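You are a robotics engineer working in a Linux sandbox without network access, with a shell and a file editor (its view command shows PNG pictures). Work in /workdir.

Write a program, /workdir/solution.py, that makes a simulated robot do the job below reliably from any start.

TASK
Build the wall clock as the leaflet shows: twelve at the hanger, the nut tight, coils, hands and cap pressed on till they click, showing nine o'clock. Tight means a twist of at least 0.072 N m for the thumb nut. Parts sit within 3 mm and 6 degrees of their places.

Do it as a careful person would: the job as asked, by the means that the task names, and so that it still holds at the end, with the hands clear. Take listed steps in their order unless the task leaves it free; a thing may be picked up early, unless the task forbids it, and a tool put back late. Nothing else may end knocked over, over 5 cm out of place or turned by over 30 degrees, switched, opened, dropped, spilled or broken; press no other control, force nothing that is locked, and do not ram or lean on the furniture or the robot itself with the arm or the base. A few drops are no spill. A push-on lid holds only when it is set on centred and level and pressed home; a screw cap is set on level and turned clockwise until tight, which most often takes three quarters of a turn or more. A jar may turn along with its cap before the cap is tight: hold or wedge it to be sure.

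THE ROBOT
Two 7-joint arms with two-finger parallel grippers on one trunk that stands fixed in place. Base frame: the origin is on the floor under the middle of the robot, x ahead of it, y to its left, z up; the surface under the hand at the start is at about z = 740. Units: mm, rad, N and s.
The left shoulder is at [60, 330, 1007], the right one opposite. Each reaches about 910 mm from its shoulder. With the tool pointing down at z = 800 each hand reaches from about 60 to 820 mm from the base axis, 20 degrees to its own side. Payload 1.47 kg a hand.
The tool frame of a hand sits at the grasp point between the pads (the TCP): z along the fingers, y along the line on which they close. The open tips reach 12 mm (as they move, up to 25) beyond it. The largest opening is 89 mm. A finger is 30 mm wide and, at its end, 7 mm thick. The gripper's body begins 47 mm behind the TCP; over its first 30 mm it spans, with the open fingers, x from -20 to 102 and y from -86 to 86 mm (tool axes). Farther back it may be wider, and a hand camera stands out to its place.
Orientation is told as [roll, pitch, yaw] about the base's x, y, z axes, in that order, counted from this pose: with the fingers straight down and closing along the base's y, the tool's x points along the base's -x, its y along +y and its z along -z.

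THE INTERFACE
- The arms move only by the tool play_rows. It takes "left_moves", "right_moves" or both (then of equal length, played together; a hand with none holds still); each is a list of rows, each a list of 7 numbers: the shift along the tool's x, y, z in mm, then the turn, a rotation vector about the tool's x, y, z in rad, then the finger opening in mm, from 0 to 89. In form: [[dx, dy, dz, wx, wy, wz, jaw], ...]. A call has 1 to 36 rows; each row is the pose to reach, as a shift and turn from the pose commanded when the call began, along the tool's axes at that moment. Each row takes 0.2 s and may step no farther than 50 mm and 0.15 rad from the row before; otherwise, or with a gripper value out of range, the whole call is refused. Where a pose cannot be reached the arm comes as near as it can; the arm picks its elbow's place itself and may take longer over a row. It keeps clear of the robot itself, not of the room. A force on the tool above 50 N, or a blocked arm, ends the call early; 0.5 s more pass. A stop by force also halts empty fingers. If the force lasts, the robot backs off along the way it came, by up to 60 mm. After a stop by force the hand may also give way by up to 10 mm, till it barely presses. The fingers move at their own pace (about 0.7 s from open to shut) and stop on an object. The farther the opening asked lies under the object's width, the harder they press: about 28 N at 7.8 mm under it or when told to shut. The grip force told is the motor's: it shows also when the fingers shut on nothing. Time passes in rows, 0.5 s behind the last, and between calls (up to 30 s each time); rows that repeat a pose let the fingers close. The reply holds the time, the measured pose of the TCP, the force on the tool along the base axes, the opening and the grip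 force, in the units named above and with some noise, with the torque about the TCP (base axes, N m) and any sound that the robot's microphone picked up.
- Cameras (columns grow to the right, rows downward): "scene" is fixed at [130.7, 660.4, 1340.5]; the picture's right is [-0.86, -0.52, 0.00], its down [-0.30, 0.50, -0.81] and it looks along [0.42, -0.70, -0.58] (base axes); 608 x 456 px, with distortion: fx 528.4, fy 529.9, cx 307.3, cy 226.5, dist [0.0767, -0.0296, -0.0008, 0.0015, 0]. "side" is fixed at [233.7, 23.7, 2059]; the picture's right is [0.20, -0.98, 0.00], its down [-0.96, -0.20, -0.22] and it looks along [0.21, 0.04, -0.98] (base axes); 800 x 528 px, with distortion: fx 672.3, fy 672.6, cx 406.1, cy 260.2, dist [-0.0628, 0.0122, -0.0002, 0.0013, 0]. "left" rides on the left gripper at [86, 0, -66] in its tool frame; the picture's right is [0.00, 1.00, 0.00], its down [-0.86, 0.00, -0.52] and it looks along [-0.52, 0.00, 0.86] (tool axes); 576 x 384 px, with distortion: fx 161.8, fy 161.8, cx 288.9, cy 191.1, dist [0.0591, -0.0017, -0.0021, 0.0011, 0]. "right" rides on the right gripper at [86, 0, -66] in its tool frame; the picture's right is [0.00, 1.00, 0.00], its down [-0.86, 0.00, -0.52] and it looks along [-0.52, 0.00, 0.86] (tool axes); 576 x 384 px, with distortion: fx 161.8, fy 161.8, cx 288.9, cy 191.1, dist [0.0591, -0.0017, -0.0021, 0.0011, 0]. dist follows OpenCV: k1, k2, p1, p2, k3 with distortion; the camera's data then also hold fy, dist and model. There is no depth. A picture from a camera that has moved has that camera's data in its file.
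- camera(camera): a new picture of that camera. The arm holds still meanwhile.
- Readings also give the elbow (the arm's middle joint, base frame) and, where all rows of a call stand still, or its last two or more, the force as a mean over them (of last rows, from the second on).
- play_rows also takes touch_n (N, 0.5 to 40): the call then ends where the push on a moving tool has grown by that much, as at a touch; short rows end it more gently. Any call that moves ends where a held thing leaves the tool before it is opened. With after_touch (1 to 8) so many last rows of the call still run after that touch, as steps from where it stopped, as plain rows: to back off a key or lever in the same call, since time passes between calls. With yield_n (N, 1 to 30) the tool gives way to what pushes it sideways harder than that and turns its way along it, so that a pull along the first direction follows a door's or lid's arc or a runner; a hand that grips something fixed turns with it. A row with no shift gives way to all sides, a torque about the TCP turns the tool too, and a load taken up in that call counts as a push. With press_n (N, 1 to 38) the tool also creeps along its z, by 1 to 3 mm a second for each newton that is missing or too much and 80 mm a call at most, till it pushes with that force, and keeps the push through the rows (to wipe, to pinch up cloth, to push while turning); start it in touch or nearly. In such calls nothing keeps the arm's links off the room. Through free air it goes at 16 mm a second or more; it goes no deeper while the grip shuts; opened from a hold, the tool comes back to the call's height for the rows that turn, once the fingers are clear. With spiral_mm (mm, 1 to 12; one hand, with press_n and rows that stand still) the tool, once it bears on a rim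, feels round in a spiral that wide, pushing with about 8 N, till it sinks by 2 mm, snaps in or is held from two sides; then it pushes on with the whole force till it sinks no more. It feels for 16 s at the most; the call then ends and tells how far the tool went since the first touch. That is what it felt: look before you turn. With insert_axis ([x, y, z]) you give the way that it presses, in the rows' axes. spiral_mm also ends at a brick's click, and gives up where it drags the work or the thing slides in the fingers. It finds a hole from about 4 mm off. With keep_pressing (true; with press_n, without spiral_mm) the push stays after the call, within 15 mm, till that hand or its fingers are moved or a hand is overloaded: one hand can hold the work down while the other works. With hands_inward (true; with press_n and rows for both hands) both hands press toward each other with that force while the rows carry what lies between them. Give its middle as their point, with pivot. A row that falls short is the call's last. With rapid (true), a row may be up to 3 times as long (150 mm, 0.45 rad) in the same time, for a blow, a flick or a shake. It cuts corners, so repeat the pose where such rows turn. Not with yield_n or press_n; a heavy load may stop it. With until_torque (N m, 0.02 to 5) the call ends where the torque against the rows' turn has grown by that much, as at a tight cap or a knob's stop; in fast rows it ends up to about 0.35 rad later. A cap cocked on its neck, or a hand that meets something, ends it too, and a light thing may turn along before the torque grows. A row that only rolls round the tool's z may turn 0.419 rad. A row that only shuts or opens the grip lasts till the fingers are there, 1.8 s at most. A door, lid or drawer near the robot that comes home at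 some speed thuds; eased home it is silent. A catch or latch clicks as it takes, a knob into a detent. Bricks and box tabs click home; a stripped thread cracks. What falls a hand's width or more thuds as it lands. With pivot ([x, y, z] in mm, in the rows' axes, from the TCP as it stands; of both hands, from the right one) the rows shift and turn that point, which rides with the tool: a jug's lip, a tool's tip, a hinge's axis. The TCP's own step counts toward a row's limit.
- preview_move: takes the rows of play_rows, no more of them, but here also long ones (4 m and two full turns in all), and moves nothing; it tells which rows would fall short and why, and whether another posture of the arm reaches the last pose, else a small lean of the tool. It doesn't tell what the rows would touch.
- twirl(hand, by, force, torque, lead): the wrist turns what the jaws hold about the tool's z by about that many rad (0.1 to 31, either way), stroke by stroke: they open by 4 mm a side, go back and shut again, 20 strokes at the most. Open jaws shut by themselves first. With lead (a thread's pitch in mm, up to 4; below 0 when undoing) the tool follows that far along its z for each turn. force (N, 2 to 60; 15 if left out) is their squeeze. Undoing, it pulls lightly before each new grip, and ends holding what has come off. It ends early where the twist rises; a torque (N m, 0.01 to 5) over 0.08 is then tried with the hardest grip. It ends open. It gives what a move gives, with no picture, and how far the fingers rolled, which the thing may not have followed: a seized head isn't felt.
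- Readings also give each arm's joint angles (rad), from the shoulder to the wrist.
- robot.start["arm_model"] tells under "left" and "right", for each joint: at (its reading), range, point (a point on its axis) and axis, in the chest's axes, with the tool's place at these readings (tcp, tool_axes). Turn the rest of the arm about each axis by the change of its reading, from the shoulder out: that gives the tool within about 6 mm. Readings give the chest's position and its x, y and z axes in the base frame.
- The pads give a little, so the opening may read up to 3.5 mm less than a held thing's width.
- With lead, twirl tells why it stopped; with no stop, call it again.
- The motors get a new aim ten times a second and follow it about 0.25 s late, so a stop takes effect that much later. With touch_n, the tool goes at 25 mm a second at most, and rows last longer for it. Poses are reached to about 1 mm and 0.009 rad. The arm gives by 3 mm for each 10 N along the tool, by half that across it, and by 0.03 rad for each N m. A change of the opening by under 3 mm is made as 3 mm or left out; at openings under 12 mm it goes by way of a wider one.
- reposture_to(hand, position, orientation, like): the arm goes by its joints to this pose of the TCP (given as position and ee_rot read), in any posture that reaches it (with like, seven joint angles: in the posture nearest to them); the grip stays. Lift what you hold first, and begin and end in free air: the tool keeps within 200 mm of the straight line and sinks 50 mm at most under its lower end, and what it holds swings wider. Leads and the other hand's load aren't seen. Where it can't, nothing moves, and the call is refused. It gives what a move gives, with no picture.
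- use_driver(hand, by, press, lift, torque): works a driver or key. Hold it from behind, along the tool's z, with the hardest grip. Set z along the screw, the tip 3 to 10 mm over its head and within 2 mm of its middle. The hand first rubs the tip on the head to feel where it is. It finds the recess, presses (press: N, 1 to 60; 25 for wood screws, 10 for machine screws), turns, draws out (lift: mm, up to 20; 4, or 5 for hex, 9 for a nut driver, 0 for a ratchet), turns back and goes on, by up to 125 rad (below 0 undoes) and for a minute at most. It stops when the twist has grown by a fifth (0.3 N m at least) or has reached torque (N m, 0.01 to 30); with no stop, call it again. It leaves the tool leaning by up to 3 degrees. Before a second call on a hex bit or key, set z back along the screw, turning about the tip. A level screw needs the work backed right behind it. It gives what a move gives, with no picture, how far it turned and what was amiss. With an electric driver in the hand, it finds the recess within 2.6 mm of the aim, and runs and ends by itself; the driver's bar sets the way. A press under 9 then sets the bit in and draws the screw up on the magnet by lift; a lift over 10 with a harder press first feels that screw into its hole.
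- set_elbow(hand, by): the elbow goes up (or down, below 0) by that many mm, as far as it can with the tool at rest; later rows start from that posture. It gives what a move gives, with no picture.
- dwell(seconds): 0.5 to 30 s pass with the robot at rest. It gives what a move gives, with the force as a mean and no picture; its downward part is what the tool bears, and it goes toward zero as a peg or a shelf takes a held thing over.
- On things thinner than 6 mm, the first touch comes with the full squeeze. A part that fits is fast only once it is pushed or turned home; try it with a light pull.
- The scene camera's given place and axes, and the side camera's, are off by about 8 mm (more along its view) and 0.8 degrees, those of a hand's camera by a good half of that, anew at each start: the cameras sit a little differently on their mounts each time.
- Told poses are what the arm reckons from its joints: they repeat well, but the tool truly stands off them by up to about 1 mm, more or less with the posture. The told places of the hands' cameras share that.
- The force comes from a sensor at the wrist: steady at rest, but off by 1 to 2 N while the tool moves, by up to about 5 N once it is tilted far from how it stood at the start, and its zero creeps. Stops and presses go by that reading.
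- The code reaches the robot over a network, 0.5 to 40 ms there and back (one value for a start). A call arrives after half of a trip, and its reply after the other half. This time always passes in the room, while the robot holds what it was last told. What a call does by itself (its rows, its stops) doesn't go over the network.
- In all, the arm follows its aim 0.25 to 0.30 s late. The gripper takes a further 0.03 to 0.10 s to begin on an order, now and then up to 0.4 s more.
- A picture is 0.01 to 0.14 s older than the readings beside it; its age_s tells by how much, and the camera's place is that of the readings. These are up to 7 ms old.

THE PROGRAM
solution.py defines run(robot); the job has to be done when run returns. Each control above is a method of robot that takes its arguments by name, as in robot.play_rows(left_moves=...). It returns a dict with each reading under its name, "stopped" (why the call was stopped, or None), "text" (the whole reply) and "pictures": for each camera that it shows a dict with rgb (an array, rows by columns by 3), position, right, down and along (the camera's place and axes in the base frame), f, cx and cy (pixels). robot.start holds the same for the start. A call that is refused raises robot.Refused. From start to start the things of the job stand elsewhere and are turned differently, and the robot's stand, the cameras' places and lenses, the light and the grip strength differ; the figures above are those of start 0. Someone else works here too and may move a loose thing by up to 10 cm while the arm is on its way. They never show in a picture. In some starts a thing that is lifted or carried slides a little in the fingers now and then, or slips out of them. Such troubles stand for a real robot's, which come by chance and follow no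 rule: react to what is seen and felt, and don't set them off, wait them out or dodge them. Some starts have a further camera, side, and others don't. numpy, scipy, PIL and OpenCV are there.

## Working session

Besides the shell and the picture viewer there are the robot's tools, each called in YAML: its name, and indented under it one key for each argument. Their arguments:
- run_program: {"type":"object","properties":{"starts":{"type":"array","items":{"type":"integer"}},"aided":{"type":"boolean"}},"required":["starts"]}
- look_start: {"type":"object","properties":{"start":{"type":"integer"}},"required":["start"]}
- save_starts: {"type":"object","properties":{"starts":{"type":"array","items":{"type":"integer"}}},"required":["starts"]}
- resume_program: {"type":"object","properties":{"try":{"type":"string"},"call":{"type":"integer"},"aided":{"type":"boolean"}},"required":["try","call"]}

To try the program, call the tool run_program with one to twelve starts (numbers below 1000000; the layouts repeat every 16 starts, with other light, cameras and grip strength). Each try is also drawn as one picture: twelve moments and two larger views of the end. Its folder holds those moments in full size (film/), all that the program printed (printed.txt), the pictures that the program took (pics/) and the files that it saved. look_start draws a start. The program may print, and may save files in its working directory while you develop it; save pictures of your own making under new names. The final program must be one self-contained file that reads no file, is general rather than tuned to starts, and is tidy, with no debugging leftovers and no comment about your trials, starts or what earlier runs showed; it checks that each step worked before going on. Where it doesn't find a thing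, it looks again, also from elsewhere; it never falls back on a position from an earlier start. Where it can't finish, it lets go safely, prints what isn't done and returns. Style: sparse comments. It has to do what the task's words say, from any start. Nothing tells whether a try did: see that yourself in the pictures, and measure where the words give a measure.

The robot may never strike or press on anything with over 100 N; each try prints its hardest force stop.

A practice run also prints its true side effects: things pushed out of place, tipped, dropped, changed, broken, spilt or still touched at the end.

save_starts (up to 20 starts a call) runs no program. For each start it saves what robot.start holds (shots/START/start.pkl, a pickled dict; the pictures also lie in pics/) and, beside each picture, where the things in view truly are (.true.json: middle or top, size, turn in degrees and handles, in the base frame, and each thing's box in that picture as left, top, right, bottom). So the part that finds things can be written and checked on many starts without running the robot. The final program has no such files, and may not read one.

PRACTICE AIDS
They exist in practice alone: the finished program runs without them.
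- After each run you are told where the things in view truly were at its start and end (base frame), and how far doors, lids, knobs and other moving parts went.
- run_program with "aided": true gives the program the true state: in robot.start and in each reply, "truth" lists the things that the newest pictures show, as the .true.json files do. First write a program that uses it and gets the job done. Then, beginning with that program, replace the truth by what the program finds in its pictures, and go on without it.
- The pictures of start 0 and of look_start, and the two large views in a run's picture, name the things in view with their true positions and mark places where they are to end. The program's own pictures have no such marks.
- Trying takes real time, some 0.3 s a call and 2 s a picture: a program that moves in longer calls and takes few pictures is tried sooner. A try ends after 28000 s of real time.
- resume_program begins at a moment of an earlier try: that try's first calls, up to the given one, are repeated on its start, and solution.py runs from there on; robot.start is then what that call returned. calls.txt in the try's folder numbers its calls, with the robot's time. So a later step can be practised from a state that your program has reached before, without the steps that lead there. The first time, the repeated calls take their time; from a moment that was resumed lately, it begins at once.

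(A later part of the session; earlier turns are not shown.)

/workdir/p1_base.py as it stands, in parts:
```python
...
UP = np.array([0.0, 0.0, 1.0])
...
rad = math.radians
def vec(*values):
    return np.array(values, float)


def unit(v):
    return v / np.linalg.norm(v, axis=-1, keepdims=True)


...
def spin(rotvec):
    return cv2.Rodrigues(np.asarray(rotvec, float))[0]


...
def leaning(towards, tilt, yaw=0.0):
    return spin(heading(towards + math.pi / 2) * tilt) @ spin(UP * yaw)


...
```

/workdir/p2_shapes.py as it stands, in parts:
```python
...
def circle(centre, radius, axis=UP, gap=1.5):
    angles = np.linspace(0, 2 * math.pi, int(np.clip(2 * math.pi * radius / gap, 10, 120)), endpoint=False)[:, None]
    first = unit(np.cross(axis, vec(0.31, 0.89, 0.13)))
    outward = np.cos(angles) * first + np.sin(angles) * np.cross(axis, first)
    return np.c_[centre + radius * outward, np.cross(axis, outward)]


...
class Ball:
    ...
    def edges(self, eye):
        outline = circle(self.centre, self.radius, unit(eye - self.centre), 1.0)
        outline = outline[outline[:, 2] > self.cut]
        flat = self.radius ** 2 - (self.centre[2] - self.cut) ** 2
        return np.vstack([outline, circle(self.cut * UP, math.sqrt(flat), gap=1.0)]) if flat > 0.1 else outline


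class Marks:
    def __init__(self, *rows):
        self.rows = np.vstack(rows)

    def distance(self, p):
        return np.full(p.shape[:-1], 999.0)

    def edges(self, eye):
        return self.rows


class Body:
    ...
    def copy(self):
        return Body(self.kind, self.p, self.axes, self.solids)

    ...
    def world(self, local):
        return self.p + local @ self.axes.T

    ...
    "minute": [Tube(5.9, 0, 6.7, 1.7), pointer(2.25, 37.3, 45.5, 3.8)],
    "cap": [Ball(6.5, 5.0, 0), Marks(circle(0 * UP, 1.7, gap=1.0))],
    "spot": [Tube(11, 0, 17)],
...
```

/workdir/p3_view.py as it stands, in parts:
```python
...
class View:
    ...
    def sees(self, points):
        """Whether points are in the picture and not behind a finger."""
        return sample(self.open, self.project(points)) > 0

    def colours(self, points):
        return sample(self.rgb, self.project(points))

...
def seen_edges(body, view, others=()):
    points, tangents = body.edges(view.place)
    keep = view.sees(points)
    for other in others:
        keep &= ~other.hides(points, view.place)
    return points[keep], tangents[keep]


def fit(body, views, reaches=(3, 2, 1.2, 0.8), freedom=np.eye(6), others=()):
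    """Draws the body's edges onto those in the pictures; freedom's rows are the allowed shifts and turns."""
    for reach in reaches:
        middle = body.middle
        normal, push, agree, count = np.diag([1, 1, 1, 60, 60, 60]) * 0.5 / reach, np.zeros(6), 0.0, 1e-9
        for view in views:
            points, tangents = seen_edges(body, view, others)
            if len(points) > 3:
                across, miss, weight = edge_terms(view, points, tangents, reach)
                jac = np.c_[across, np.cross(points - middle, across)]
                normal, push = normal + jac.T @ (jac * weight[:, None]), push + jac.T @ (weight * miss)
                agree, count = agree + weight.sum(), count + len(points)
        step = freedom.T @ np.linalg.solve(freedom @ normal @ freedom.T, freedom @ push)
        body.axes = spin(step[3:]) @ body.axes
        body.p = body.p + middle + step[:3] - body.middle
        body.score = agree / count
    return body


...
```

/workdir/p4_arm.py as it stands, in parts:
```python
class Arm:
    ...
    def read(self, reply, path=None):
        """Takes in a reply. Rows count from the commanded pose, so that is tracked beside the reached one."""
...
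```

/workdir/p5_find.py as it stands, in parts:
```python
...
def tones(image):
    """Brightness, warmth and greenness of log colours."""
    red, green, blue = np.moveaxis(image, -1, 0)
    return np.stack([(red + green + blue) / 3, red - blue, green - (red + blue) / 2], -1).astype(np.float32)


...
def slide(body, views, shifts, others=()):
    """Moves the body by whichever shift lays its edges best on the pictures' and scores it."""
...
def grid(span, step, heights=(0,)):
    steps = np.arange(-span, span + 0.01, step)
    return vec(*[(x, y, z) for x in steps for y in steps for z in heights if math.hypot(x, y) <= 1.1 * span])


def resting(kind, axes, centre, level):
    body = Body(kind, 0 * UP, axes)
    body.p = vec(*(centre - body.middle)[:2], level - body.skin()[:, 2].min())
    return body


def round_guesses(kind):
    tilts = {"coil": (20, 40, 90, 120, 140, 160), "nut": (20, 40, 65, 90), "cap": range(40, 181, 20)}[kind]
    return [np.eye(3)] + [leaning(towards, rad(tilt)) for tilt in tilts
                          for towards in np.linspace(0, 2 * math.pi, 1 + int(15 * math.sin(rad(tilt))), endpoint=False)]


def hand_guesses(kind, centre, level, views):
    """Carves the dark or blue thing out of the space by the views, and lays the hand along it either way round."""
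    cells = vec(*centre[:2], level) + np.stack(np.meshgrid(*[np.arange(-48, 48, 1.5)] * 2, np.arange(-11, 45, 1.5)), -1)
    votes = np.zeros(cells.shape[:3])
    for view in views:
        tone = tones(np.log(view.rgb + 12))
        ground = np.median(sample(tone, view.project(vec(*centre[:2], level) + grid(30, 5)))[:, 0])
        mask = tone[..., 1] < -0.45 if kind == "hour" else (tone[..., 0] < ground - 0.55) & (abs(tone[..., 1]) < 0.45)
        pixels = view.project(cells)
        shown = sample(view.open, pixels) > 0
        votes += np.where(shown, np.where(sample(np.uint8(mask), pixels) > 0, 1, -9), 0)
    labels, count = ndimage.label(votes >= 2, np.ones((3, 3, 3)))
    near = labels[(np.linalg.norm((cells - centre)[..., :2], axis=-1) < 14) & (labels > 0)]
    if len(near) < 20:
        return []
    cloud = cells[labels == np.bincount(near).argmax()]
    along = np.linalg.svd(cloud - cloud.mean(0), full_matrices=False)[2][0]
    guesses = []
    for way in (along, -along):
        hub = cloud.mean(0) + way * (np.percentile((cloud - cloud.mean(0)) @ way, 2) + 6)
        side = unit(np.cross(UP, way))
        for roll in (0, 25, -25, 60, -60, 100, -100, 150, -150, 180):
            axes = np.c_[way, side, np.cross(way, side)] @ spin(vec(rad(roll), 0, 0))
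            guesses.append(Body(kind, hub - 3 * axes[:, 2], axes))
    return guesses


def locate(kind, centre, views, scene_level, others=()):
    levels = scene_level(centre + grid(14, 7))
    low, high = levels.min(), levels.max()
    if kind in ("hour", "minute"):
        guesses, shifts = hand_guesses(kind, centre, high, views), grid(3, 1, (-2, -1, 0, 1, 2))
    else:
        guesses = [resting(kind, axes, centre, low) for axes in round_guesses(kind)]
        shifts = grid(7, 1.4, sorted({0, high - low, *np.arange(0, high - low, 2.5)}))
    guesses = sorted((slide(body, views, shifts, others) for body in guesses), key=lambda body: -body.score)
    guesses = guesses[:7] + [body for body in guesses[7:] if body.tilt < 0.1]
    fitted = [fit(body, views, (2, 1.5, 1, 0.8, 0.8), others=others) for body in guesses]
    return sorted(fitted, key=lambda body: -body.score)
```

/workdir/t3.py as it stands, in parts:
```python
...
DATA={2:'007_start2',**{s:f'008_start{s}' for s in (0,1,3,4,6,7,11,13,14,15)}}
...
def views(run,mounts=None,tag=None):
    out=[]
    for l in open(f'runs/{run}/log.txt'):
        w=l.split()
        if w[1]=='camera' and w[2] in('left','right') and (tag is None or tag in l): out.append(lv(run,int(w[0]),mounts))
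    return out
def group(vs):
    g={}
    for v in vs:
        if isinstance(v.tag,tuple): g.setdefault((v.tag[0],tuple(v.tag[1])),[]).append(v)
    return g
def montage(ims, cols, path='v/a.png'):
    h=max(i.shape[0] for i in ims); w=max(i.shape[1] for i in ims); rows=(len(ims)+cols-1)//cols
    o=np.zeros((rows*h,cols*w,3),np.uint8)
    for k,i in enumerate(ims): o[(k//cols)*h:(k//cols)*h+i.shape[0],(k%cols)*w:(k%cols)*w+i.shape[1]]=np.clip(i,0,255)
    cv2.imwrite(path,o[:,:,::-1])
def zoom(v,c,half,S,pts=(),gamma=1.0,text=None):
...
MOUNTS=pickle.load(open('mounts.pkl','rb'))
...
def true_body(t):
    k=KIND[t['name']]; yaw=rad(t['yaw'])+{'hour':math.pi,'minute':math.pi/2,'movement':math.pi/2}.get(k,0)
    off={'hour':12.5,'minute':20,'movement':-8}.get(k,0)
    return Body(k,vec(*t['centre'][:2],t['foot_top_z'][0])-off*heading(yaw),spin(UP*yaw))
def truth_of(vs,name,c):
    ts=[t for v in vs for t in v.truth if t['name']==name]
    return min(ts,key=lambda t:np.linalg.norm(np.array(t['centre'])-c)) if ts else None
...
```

```bash
cd /workdir && cat > s8.py <<'EOF'
exec(open('/workdir/t3.py').read())
ims=[]
for s,name in ((3,'hour hand'),(7,'hour hand'),(7,'thumb nut'),(14,'hour hand'),(14,'minute hand'),(15,'pearl cap'),(11,'hour coil'),(6,'hour hand')):
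    for (nm,c),vs in list(group(views(DATA[s],MOUNTS[s],"('"+name)).items())[:1]:
        t=truth_of(vs,name,c); b=true_body(t)
        print(s,name,c,[(v.side,v.n,[x['centre'] for x in v.truth if x['name']==name and np.linalg.norm(np.array(x['centre'])-c)<30]) for v in vs])
        for k in range(3): ims.append(zoom(vs[k],b.middle,38,3,[seen_edges(b,vs[k])[0]],gamma=0.7,text=(s,vs[k].n)) if k<len(vs) else np.zeros((9,9,3)))
montage(ims,6)
EOF
python3 s8.py
```

```text
3 hour hand (697.0, -7.0, 755.0) [('right', 105, [[697.0, -7.0, 755.0]]), ('right', 107, [[697.0, -7.0, 755.0]]), ('right', 110, [[697.0, -7.0, 755.0]])]
7 hour hand (632.0, -32.0, 755.0) [('left', 82, [[632.0, -32.0, 755.0]]), ('left', 84, [[632.0, -32.0, 755.0]]), ('left', 87, [[632.0, -32.0, 755.0]])]
7 thumb nut (584.0, -130.0, 756.0) [('right', 105, [[584.0, -130.0, 756.0]]), ('right', 107, [[584.0, -130.0, 756.0]]), ('right', 110, [[584.0, -130.0, 756.0]])]
14 hour hand (711.0, -50.0, 755.0) [('right', 105, [[711.0, -50.0, 755.0]]), ('right', 107, [[711.0, -50.0, 755.0]]), ('right', 110, [[711.0, -50.0, 755.0]])]
14 minute hand (669.0, -148.0, 752.0) [('right', 112, [[669.0, -148.0, 752.0]]), ('right', 114, [[669.0, -148.0, 752.0]]), ('right', 117, [[669.0, -148.0, 752.0]])]
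15 pearl cap (465.0, -81.0, 758.0) [('left', 89, [[465.0, -81.0, 758.0]]), ('left', 91, [[465.0, -81.0, 758.0]]), ('left', 94, [[465.0, -81.0, 758.0]])]
11 hour coil (473.0, -2.0, 748.0) [('left', 47, [[473.0, -2.0, 748.0]]), ('left', 49, [[473.0, -2.0, 748.0]]), ('left', 52, [[473.0, -2.0, 748.0]])]
6 hour hand (660.0, -23.0, 755.0) [('right', 100, [[660.0, -23.0, 755.0]]), ('right', 102, [[660.0, -23.0, 755.0]]), ('right', 105, [[660.0, -23.0, 755.0]])]
```

View /workdir/v/a.png

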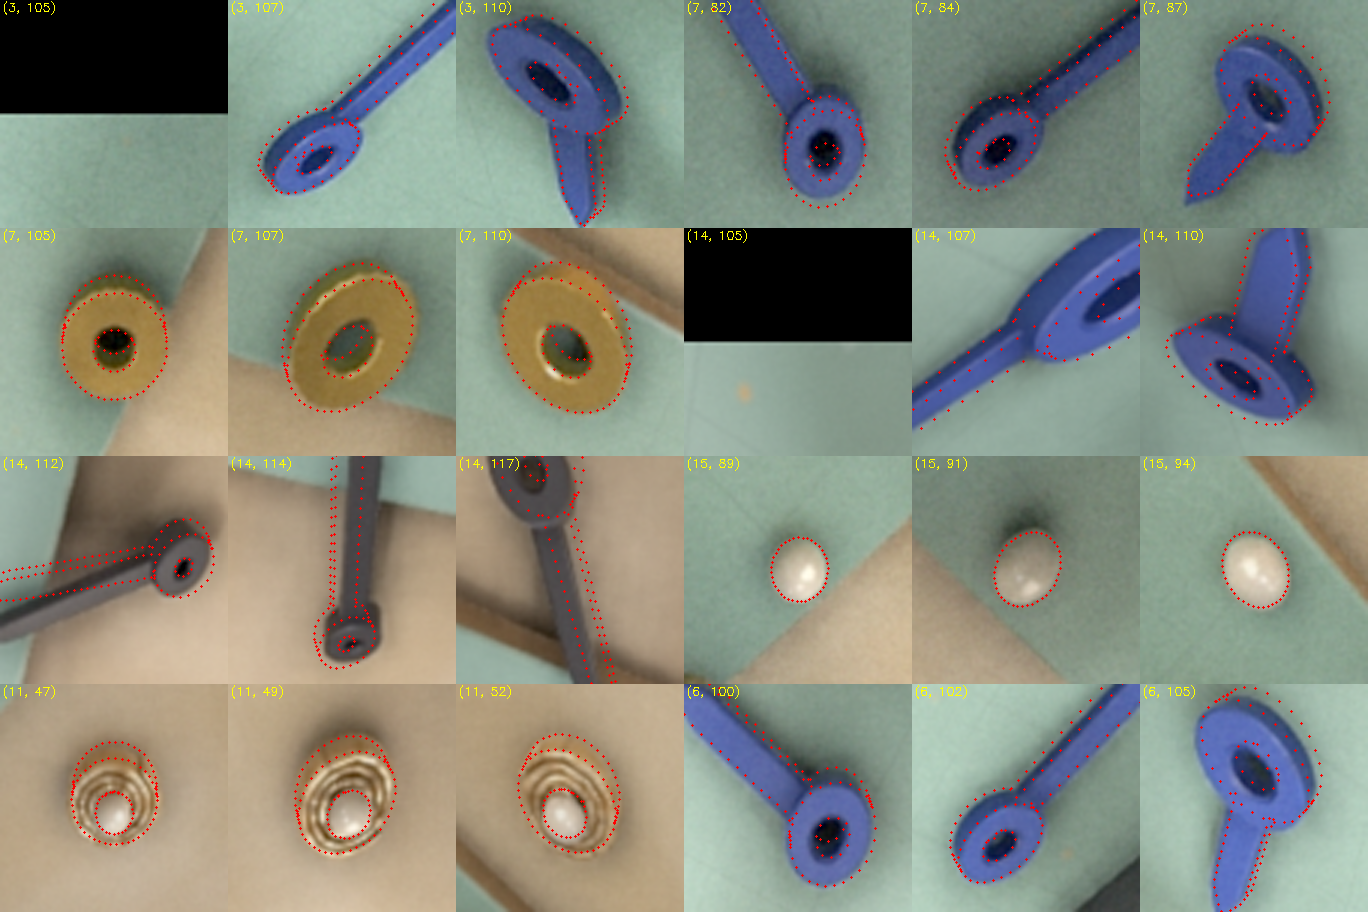

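```bash
cd /workdir && python3 - <<'EOF'
s=open('p2_shapes.py').read()
a=s.index("        outline = circle(self.centre"); b=s.index("class Marks")
s=s[:a]+'''        outline = circle(self.centre, self.radius, unit(eye - self.centre), 1.0)
        rim = circle(self.cut * UP, math.sqrt(max(0.01, self.radius ** 2 - (self.centre[2] - self.cut) ** 2)), gap=1.0)
        facing = ((rim[:, :3] - self.centre) * (eye - rim[:, :3])).sum(1) > 0
        shown = (facing != (eye[2] < self.cut)) & (self.cut > self.centre[2] - self.radius)
        return np.vstack([outline[outline[:, 2] > self.cut], rim[shown]])


'''+s[b:]
s=s.replace('[Ball(6.5, 5.0, 0), Marks(circle(0 * UP, 1.7, gap=1.0))]','[Ball(6.5, 5.0, 0)]')
open('p2_shapes.py','w').write(s)
s=open('p5_find.py').read()
a=s.index("def round_guesses"); b=s.index("def hand_guesses")
s=s[:a]+'''def tipped_axes(tilts, around):
    return [leaning(towards, rad(tilt)) for tilt in tilts
            for towards in np.linspace(0, 2 * math.pi, 1 + int(around * math.sin(rad(tilt))), endpoint=False)]


def colour_cue(body, views):
    """Credit for a dark hole and a pale pearl wherever this pose would show them, a debit where they are missing."""
    credit = 0.0
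    for view in views:
        def tone(points):
            return np.median(tones(np.log(view.colours(points) + 12)), 0)

        eye = unit(view.place - body.p)
        facing = -eye @ body.axes[:, 2]
        if body.kind in ("coil", "cap") and facing > 0.2 and view.sees(body.p):
            inner, outer = (1.3, 7) if body.kind == "coil" else (0.6, 3.3)
            hole, ring = (tone(body.world(circle(0 * UP, r)[:, :3]))[0] for r in (inner, outer))
            credit += min(1, facing / 0.6) * np.clip((ring - hole - 0.12) / 0.3, -0.6, 1)
        pearl = body.world(11.9 * UP)
        if body.kind == "coil" and facing < 0.2 and view.sees(pearl):
            patch = tones(np.log(view.colours(np.vstack([circle(pearl, r, eye)[:, :3] for r in (1.5, 3)])) + 12))
            wood = tone(body.world(circle(8 * UP, 8)[:, :3]))
            credit += np.clip((wood[1] - np.percentile(patch[:, 1], 75) - 0.06) / 0.15, -1, 1)
    return 0.15 * credit / len(views)


'''+s[b:]
a=s.index("def locate(")
s=s[:a]+'''def settle(body, views, freedom, others):
    fit(body, views, (2.5, 1.8, 1.2), freedom, others)
    again = slide(body.copy(), views, grid(1.5, 0.5, (-1, -0.5, 0, 0.5, 1) if freedom[:, 2].any() else (0,)), others)
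    both = [fit(one, views, (1.2, 0.8, 0.8), freedom, others) for one in (body, again)]
    return max(both, key=lambda one: one.score)


def locate(kind, centre, views, level_at, others=()):
    """The pose of such a part near centre that the views bear out best; its score tells how well."""
    levels = sorted(set(level_at(centre + grid(14, 7))))
    heights = sorted({0, levels[0] - levels[-1], *np.arange(0, levels[0] - levels[-1], -2.5)})
    if kind in ("hour", "minute"):
        guesses, shifts = hand_guesses(kind, centre, levels[-1], views), grid(3, 1, (-2, -1, 0, 1, 2))
    elif kind == "movement":
        guesses = [resting(kind, spin(UP * rad(yaw)), centre, levels[-1]) for yaw in range(0, 360, 5)]
        shifts = grid(15, 1.5, {0, heights[0]})
    else:
        tilts = {"coil": (0, 20, 40, 90, 120, 140, 160), "nut": (0, 20, 40, 65, 90), "cap": (0, 180)}[kind]
        guesses, shifts = [resting(kind, axes, centre, levels[-1]) for axes in tipped_axes(tilts, 15)], grid(9, 1.3, heights)
    for body in guesses:
        slide(body, views, shifts, others)
        body.score += colour_cue(body, views)
    guesses.sort(key=lambda body: -body.score)
    fitted = [settle(body.copy(), views, SHIFTS if kind == "cap" else FREE, others) for body in guesses[:6]]
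    if kind == "cap":
        middle = max(fitted, key=lambda body: body.score).middle
        fitted = [fit(Body(kind, middle - 5 * axes[:, 2], axes), views, (0.8, 0.8), SHIFTS, others)
                  for axes in tipped_axes(range(45, 181, 15), 20)]
    fitted = [body for body in fitted if body.tilt > rad(9)]
    for guess in sorted(guesses, key=lambda body: body.tilt > 0.3)[:3 if kind in ("movement", "hour", "minute") else 1]:
        for level in set(level_at(guess.middle + grid(3, 3))):
            flat = slide(Body(kind, vec(*guess.p[:2], level), spin(UP * guess.yaw)), views, grid(4, 0.8), others)
            flat = settle(flat, views, FLAT, others)
            flat.score = fit(flat.copy(), views, (0.8, 0.8), SHIFTS, others).score + 0.025
            fitted.append(flat)
    for body in fitted:
        skin = body.skin()
        gap = (skin[:, 2] - level_at(skin)).min()
        body.score += colour_cue(body, views) - 0.03 * max(0, gap - 0.8) - 0.01 * max(0, -gap - 1.5)
    return sorted(fitted, key=lambda body: -body.score)
'''
open('p5_find.py','w').write(s)
s=open('p3_view.py').read()
s=s.replace("def fit(body, views, reaches=(3, 2, 1.2, 0.8), freedom=np.eye(6)","FREE = np.eye(6)\nSHIFTS, FLAT = FREE[:3], FREE[[0, 1, 5]]\n\n\ndef fit(body, views, reaches=(3, 2, 1.2, 0.8), freedom=FREE")
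open('p3_view.py','w').write(s)
EOF
python3 s7.py coil,nut,minute > o1.txt 2>&1 & python3 s7.py cap,hour > o2.txt 2>&1; wait; cat o1.txt o2.txt | sed 's/spot.*err/err/' | sort -k2,2 -s | awk '!/tilt 0 0 .*alt \[\]/'
```

```text
2 cap err [ 0.1  0.1 -0.2] tilt 132 135 sc 0.65 alt [(45, 0.58), (45, 0.58)] 0.1 1.0
0 cap err [ 0.2 -0.6 -0.3] tilt 0 0 sc 0.54 alt [(60, 0.54), (45, 0.53)] 0.1 0.9
1 cap err [ 0.8  0.6 -0.3] tilt 0 0 sc 0.68 alt [(45, 0.67), (45, 0.67)] 0.1 1.0
3 cap err [-0.3 -0.1 -0.3] tilt 0 0 sc 0.56 alt [(45, 0.55), (45, 0.55)] 0.1 0.9
4 cap err [0.5 0.5 0.5] tilt 92 45 sc 0.66 alt [(45, 0.65), (60, 0.65)] 0.1 1.0
6 cap err [ 0.1 -0.3  0.2] tilt 67 60 sc 0.56 alt [(45, 0.53), (45, 0.53)] 0.1 0.9
7 cap err [-0.1  0.  -0.3] tilt 0 0 sc 0.59 alt [(45, 0.59), (45, 0.58)] 0.1 0.9
11 cap err [0.6 0.7 0.5] tilt 155 150 sc 0.64 alt [(45, 0.51), (45, 0.5)] 0.1 0.9
13 cap err [ 0.5 -0.5  0.1] tilt 0 45 sc 0.60 alt [(0, 0.59), (45, 0.59)] 0.1 1.0
14 cap err [-1.4 -1.1 -2. ] tilt 0 45 sc 0.68 alt [(45, 0.68), (45, 0.68)] 0.1 1.0
15 cap err [ 0.3  0.5 -0.3] tilt 0 0 sc 0.74 alt [(45, 0.73), (45, 0.73)] 0.1 0.9
0 coil err [-0.2 -0.  -0.2] tilt 139 138 sc 0.40 alt [(160, 0.3), (159, 0.27)] 0.1 0.8
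3 coil err [0.2 0.2 0.1] tilt 139 141 sc 0.50 alt [(161, 0.42), (0, 0.22)] 0.1 0.8
7 coil err [-0.2 -0.   0.2] tilt 32 32 sc 0.57 alt [(43, 0.47), (163, 0.38)] 0.1 0.8
11 coil err [1.7 0.3 2.2] tilt 0 26 sc 0.51 alt [(23, 0.48), (22, 0.47)] 0.1 0.7
13 coil err [ 0.1 -0.4  0.3] tilt 35 35 sc 0.62 alt [(141, 0.35), (140, 0.28)] 0.1 0.9
2 hour err [-0.1  0.3  0.5] tilt 0 0 sc 0.51 alt [(174, 0.39), (167, 0.36)] 0.1 0.6
0 hour err [-0.3 -0.4  0.5] tilt 0 0 sc 0.57 alt [(173, 0.45), (171, 0.38)] 0.1 0.6
1 hour err [1.3 0.9 0.5] tilt 0 0 sc 0.60 alt [(173, 0.43), (168, 0.38)] 0.1 0.5
3 hour err [ 1.9  0.5 -5.2] tilt 0 31 sc 0.28 alt [(80, 0.16), (131, 0.16)] 0.1 0.5
4 hour err [-0.3 -0.5  0.5] tilt 0 0 sc 0.62 alt [(172, 0.48), (170, 0.46)] 0.1 0.6
6 hour err [ 0.   0.2 -0.1] tilt 0 174 sc 0.33 alt [(0, 0.32), (0, 0.32)] 0.1 0.5
7 hour err [ 1.2 -0.2  0.5] tilt 0 0 sc 0.42 alt [(172, 0.26), (160, 0.25)] 0.1 0.5
11 hour err [ 0.3 -0.2  0.5] tilt 0 0 sc 0.61 alt [(173, 0.48), (172, 0.45)] 0.1 0.5
13 hour err [ 0.2 -1.1  0.5] tilt 0 0 sc 0.55 alt [(174, 0.44), (168, 0.41)] 0.1 0.6
14 hour err [ 3.2  1.5 -3. ] tilt 0 17 sc 0.21 alt [(67, 0.14), (137, 0.12)] 0.1 0.4
15 hour err [-0.1 -0.2  0.5] tilt 0 0 sc 0.59 alt [(175, 0.46), (171, 0.43)] 0.1 0.5
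2 minute err [-0.3 -0.   0.7] tilt 27 27 sc 0.44 alt [(147, 0.29), (153, 0.29)] 0.1 0.6
0 minute err [-0.3 -0.2  0.5] tilt 0 0 sc 0.61 alt [(177, 0.41), (165, 0.35)] 0.1 0.6
1 minute err [-0.5 -0.5  0.7] tilt 20 24 sc 0.47 alt [(165, 0.41), (158, 0.4)] 0.1 0.6
3 minute err [-0.2  0.6  0.5] tilt 0 0 sc 0.58 alt [(176, 0.39), (163, 0.33)] 0.1 0.5
4 minute err [-1.2 -0.3  0.5] tilt 0 0 sc 0.53 alt [(172, 0.46), (175, 0.45)] 0.1 0.5
6 minute err [0.5 0.1 0.5] tilt 0 0 sc 0.64 alt [(167, 0.44), (177, 0.44)] 0.1 0.5
7 minute err [0.3 0.8 0.5] tilt 0 0 sc 0.55 alt [(175, 0.48), (172, 0.47)] 0.1 0.5
11 minute err [ 0.3 -0.2  0.5] tilt 0 0 sc 0.58 alt [(178, 0.4), (167, 0.36)] 0.1 0.5
13 minute err [0.1 0.7 0.5] tilt 0 0 sc 0.56 alt [(175, 0.46), (168, 0.39)] 0.1 0.5
14 minute err [ 0.5  0.9 -4.4] tilt 23 164 sc 0.30 alt [(27, 0.26), (18, 0.24)] 0.1 0.5
15 minute err [-0.2  1.4  0.2] tilt 56 54 sc 0.51 alt [(111, 0.27), (21, 0.27)] 0.1 0.6
1 nut err [0.8 0.9 0. ] tilt 180 0 sc 0.60 alt [] 0.1 0.5
```

```bash
cd /workdir && ls -la && cat p1_base.py p2_shapes.py
```

```text
total 236
drwxr-xr-x  7 agent agent  4096 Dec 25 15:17 .
drwxr-xr-x 22 root  root   4096 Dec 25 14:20 ..
-rw-r--r--  1 agent agent  1660 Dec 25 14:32 ba.py
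-rw-r--r--  1 agent agent  1442 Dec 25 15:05 cal0.pkl
-rw-r--r--  1 agent agent  1382 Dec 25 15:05 cal0.py
-rw-r--r--  1 agent agent  1002 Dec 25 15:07 cal1.pkl
-rw-r--r--  1 agent agent  3179 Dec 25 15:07 cal1.py
-rw-r--r--  1 agent agent   755 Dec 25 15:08 cal2.py
-rw-r--r--  1 agent agent  9588 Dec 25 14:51 core.py
-rw-r--r--  1 agent agent  3206 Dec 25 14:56 devlog.py
-rw-r--r--  1 agent agent   547 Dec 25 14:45 e.py
-rw-r--r--  1 agent agent  2662 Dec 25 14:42 e1.py
-rw-r--r--  1 agent agent  3501 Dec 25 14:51 e2.py
-rw-r--r--  1 agent agent  1330 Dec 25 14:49 e3.py
-rw-r--r--  1 agent agent  1723 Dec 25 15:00 e4.py
-rw-r--r--  1 agent agent   850 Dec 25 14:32 f1.py
-rw-r--r--  1 agent agent   714 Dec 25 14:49 film.py
-rw-r--r--  1 agent agent   852 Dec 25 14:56 h.py
-rw-r--r--  1 agent agent  2607 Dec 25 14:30 kin.py
-rw-r--r--  1 agent agent  2929 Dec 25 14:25 lib0.py
-rw-r--r--  1 agent agent  1959 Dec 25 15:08 mounts.pkl
-rw-r--r--  1 agent agent  4284 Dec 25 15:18 o1.txt
-rw-r--r--  1 agent agent  2447 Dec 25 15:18 o2.txt
-rw-r--r--  1 agent agent  3615 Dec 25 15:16 p1_base.py
-rw-r--r--  1 agent agent  6498 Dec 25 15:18 p2_shapes.py
-rw-r--r--  1 agent agent  8859 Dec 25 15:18 p3_view.py
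-rw-r--r--  1 agent agent  4666 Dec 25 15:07 p4_arm.py
-rw-r--r--  1 agent agent 11727 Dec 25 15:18 p5_find.py
drwxr-xr-x  2 agent agent  4096 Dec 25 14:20 pics
drwxr-xr-x 23 agent agent  4096 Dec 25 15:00 runs
-rw-r--r--  1 agent agent   595 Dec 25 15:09 s1.py
-rw-r--r--  1 agent agent  1640 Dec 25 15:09 s2.py
-rw-r--r--  1 agent agent   403 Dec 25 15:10 s3.py
-rw-r--r--  1 agent agent   750 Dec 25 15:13 s4.py
-rw-r--r--  1 agent agent  1831 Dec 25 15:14 s5.py
-rw-r--r--  1 agent agent  1597 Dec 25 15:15 s6.py
-rw-r--r--  1 agent agent  1600 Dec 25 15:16 s7.py
-rw-r--r--  1 agent agent   638 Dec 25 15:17 s8.py
drwxr-xr-x 18 agent agent  4096 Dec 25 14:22 shots
-rw-r--r--  1 agent agent 15369 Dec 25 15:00 solution.py
drwxr-xr-x  3 agent agent  4096 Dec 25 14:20 start0
-rw-r--r--  1 agent agent  4269 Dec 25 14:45 t2.py
-rw-r--r--  1 agent agent  3851 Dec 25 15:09 t3.py
-rw-r--r--  1 agent agent  1304 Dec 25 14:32 tools.py
drwxr-xr-x  2 agent agent  4096 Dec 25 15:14 v
import math
from functools import cached_property

import cv2
import numpy as np
from scipy import ndimage
from scipy.spatial.transform import Rotation

DOWN = np.diag([-1.0, 1.0, -1.0])
UP = np.array([0.0, 0.0, 1.0])
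LENS_PLACE = np.array([86.3, 0.0, -66.5])
LENS_AXES = np.array([[0, -0.856, -0.517], [1, 0, 0], [0, -0.517, 0.856]])
rad = math.radians


def vec(*values):
    return np.array(values, float)


def unit(v):
    return v / np.linalg.norm(v, axis=-1, keepdims=True)


def wrap(angle, period=2 * math.pi):
    return (angle + period / 2) % period - period / 2


def heading(angle):
    return vec(math.cos(angle), math.sin(angle), 0)


def bearing(v):
    return math.atan2(v[1], v[0])


def spin(rotvec):
    return cv2.Rodrigues(np.asarray(rotvec, float))[0]


def spin_of(matrix):
    return Rotation.from_matrix(matrix).as_rotvec()


def leaning(towards, tilt, yaw=0.0):
    return spin(heading(towards + math.pi / 2) * tilt) @ spin(UP * yaw)


def tool_axes(azimuth, tilt=0.0):
    """Fingers down with the camera toward azimuth; a positive tilt raises the camera."""
    return spin(UP * (azimuth + math.pi)) @ spin([0, tilt, 0]) @ DOWN


def tip_depth(jaw):
    return math.sqrt(55.0 ** 2 - (jaw / 2 - 9) ** 2) - 30.04


def straight(start, goal, step=40.0):
    shift, turn = goal[0] - start[0], spin_of(goal[1] @ start[1].T)
    count = max(1, math.ceil(np.linalg.norm(shift) / step), math.ceil(np.linalg.norm(turn) / 0.14))
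    return [(start[0] + shift * k / count, spin(turn * k / count) @ start[1]) for k in range(1, count + 1)]


class Chain:
    def __init__(self, start, side):
        model = start["arm_model"][side]
        chest, origin = np.array(start["chest axes"]).T, np.array(start["chest position"])
        self.at, self.range = np.array(model["at"]), np.array(model["range"])
        self.points = np.array(model["point"] + [model["tcp"]]) @ chest.T + origin
        self.axes = unit(np.array(model["axis"]) @ chest.T)
        self.tool = Rotation.from_matrix(chest @ np.array(model["tool_axes"]).T).as_matrix()

    def forward(self, q):
        turned, points, axes = np.eye(3), [self.points[0]], []
        for i in range(7):
            axes.append(turned @ self.axes[i])
            turned = turned @ spin(self.axes[i] * (q[i] - self.at[i]))
            points.append(points[-1] + turned @ (self.points[i + 1] - self.points[i]))
        return np.array(points), np.array(axes), turned @ self.tool

    def solve(self, p, axes, q):
        q = np.array(q, float)
        for _ in range(40):
            points, joint_axes, tool = self.forward(q)
            error = np.r_[(p - points[7]) / 300, spin_of(axes @ tool.T), -q[2]]
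            if np.abs(error).max() < 5e-4:
                return q
            jac = np.vstack([np.cross(joint_axes, points[7] - points[:7]).T / 300, joint_axes.T, np.eye(7)[2]])
            step = np.linalg.solve(jac.T @ jac + 1e-4 * np.eye(7), jac.T @ error)
            q += step * min(1, 0.4 / np.abs(step).max())
        return None

    def posture(self, p, axes):
        """Joint angles with the elbow straight up, or None where the pose is out of easy reach."""
        azimuth = bearing(p - 247 * axes[:, 2] - self.points[0])
        q = vec(azimuth * self.axes[0][2], 0.4, 0, 1.7, 0, 1.0, 0)
        _, joint_axes, tool = self.forward(q)
        q[6] = spin_of(axes @ tool.T) @ joint_axes[6]
        q = self.solve(p, axes, q)
        if q is None:
            return None
        q = wrap(q)
        inside = (q > self.range[:, 0] + 0.1) & (q < self.range[:, 1] - 0.1)
        return q if inside.all() and q[3] > 0.62 else None


def line(a, b, gap=1.5):
    a, b = np.array(a, float), np.array(b, float)
    count = max(2, round(np.linalg.norm(b - a) / gap))
    shares = (np.arange(count)[:, None] + 0.5) / count
    return np.c_[a + shares * (b - a), np.tile(unit(b - a), (count, 1))]


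def circle(centre, radius, axis=UP, gap=1.5):
    angles = np.linspace(0, 2 * math.pi, int(np.clip(2 * math.pi * radius / gap, 10, 120)), endpoint=False)[:, None]
    first = unit(np.cross(axis, vec(0.31, 0.89, 0.13)))
    outward = np.cos(angles) * first + np.sin(angles) * np.cross(axis, first)
    return np.c_[centre + radius * outward, np.cross(axis, outward)]


class Tube:
    """Solids give their distance to points, and the edges seen from an eye as rows of point and tangent."""

    def __init__(self, radius, low, high, hole=0.0, at=(0.0, 0.0)):
        self.radius, self.low, self.high, self.hole, self.at = radius, low, high, hole, vec(*at, 0)
        self.rims = np.vstack([circle(self.at + z * UP, r) for z in (low, high) for r in (radius, hole) if r])

    def distance(self, p):
        r = np.hypot(p[..., 0] - self.at[0], p[..., 1] - self.at[1])
        across = np.maximum(r - self.radius, self.hole - r) if self.hole else r - self.radius
        return np.maximum(across, np.maximum(self.low - p[..., 2], p[..., 2] - self.high))

    def edges(self, eye):
        towards = eye - self.at
        swing = math.acos(min(1, self.radius / max(1e-6, math.hypot(*towards[:2]))))
        feet = [self.at + self.radius * heading(bearing(towards) + side * swing) for side in (-1, 1) if swing]
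        return np.vstack([self.rims] + [line(foot + self.low * UP, foot + self.high * UP) for foot in feet])


class Prism:
    def __init__(self, corners, low, high, gap=2.0):
        self.low, self.high = low, high
        feet = np.c_[corners, np.zeros(len(corners))]
        ends = np.roll(feet, -1, 0)
        self.normals = unit(np.cross(ends - feet, UP))
        self.levels = (self.normals * feet).sum(1)
        self.lines = np.vstack([line(a + z * UP, b + z * UP, gap) for a, b in zip(feet, ends) for z in (low, high)]
                               + [line(a + low * UP, a + high * UP, gap) for a in feet if high - low > 5])

    def distance(self, p):
        return np.maximum((p @ self.normals.T - self.levels).max(-1), np.maximum(self.low - p[..., 2], p[..., 2] - self.high))

    def edges(self, eye):
        return self.lines


def box(xs, ys, zs, gap=3.0):
    return Prism([(xs[0], ys[0]), (xs[1], ys[0]), (xs[1], ys[1]), (xs[0], ys[1])], *zs, gap)


def pointer(half, shoulder, length, thick):
    return Prism([(4, -half), (shoulder, -half), (length, 0), (shoulder, half), (4, half)], 0, thick, 1.5)


class Ball:
    def __init__(self, radius, z, cut=None):
        self.radius, self.centre = radius, z * UP
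        self.cut = z - radius if cut is None else cut

    def distance(self, p):
        return np.maximum(np.linalg.norm(p - self.centre, axis=-1) - self.radius, self.cut - p[..., 2])

    def edges(self, eye):
        outline = circle(self.centre, self.radius, unit(eye - self.centre), 1.0)
        rim = circle(self.cut * UP, math.sqrt(max(0.01, self.radius ** 2 - (self.centre[2] - self.cut) ** 2)), gap=1.0)
        facing = ((rim[:, :3] - self.centre) * (eye - rim[:, :3])).sum(1) > 0
        shown = (facing != (eye[2] < self.cut)) & (self.cut > self.centre[2] - self.radius)
        return np.vstack([outline[outline[:, 2] > self.cut], rim[shown]])


class Marks:
    def __init__(self, *rows):
        self.rows = np.vstack(rows)

    def distance(self, p):
        return np.full(p.shape[:-1], 999.0)

    def edges(self, eye):
        return self.rows


class Body:
    def __init__(self, kind, p, axes=np.eye(3), solids=None):
        self.kind, self.p, self.axes = kind, np.array(p, float), axes
        self.solids = solids or SOLIDS[kind]
        self.score = 0.0

    @property
    def middle(self):
        return self.world(MIDDLES.get(self.kind, 0 * UP))

    @property
    def tilt(self):
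        return math.acos(np.clip(self.axes[2, 2], -1, 1))

    @property
    def yaw(self):
        return bearing(self.axes[:, 0])

    def copy(self):
        return Body(self.kind, self.p, self.axes, self.solids)

    def skin(self):
        rows = np.vstack([solid.edges(vec(*eye) * 999) for solid in self.solids for eye in ((1, 0, 0), (0, 1, 0), (1, 1, 0))])
        return self.world(np.unique(rows[:, :3].round(1), axis=0))

    def world(self, local):
        return self.p + local @ self.axes.T

    def distance(self, points):
        local = (points - self.p) @ self.axes
        return np.min([solid.distance(local) for solid in self.solids], 0)

    def edges(self, eye):
        rows = np.vstack([solid.edges((eye - self.p) @ self.axes) for solid in self.solids])
        points, tangents = self.world(rows[:, :3]), rows[:, 3:] @ self.axes.T
        seen = ~self.hides(points, eye)
        return points[seen], tangents[seen]

    def hides(self, points, eye):
        steps = vec(0.6, 1.4, 2.5, 4, 6.5, 10, 14, 19, 25, 33, 42)[:, None, None]
        return self.distance(points + steps * unit(eye - points)).min(0) < -0.12


# Each part stands on its own z = 0; its x points to twelve, or along a clock hand.
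PINS = [60 * heading(k * math.pi / 2) for k in range(4)]
BAY = [box(sorted((x0 - 8, x1 - 8)), sorted((side * y0, side * 32)), (8, 16.6))
       for side in (1, -1) for x0, x1, y0 in ((-32, 32, 28.75), (28.75, 32, 14), (-28.75, -32, 14))]
SHAFT = [Tube(4, 15, 28.7), Tube(2.6, 28.7, 36.8), Tube(1.5, 36.8, 48.4)]
SOLIDS = {
    "board": [box((-140, 140), (-280, 280), (-12, 0), 8)],
    "case": [Tube(78, 8, 23.4, 70), box((76, 104), (-12, 12), (18, 20)), *BAY,
             *[Tube(r, low, high, at=pin[:2]) for pin in PINS for r, low, high in ((6.2, 8, 24), (2.8, 24, 33.6))]],
    "face": [Tube(80, 0, 4), Tube(79, 4, 12, 72.5)],
    "dial": [Marks(circle(4 * UP, 4.05, gap=1.0), *[circle(pin + 4 * UP, 3.35, gap=1.0) for pin in PINS])],
    "movement": [box((-35.6, 19.4), (-27.5, 27.5), (0, 15)), *SHAFT],
    "coil": [Tube(10.4, 0, 8, 3.0), Ball(4.5, 11.9)],
    "nut": [Tube(10.9, 0, 7.5, 4.3)],
    "hour": [Tube(6.9, 0, 6.8, 2.7), pointer(2.4, 25.5, 31, 3.6)],
    "minute": [Tube(5.9, 0, 6.7, 1.7), pointer(2.25, 37.3, 45.5, 3.8)],
    "cap": [Ball(6.5, 5.0, 0)],
    "spot": [Tube(11, 0, 17)],
}
MIDDLES = {"movement": vec(-8, 0, 8), "coil": vec(0, 0, 5), "nut": vec(0, 0, 4), "hour": vec(7, 0, 3),
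           "minute": vec(14, 0, 3), "cap": vec(0, 0, 5)}
```

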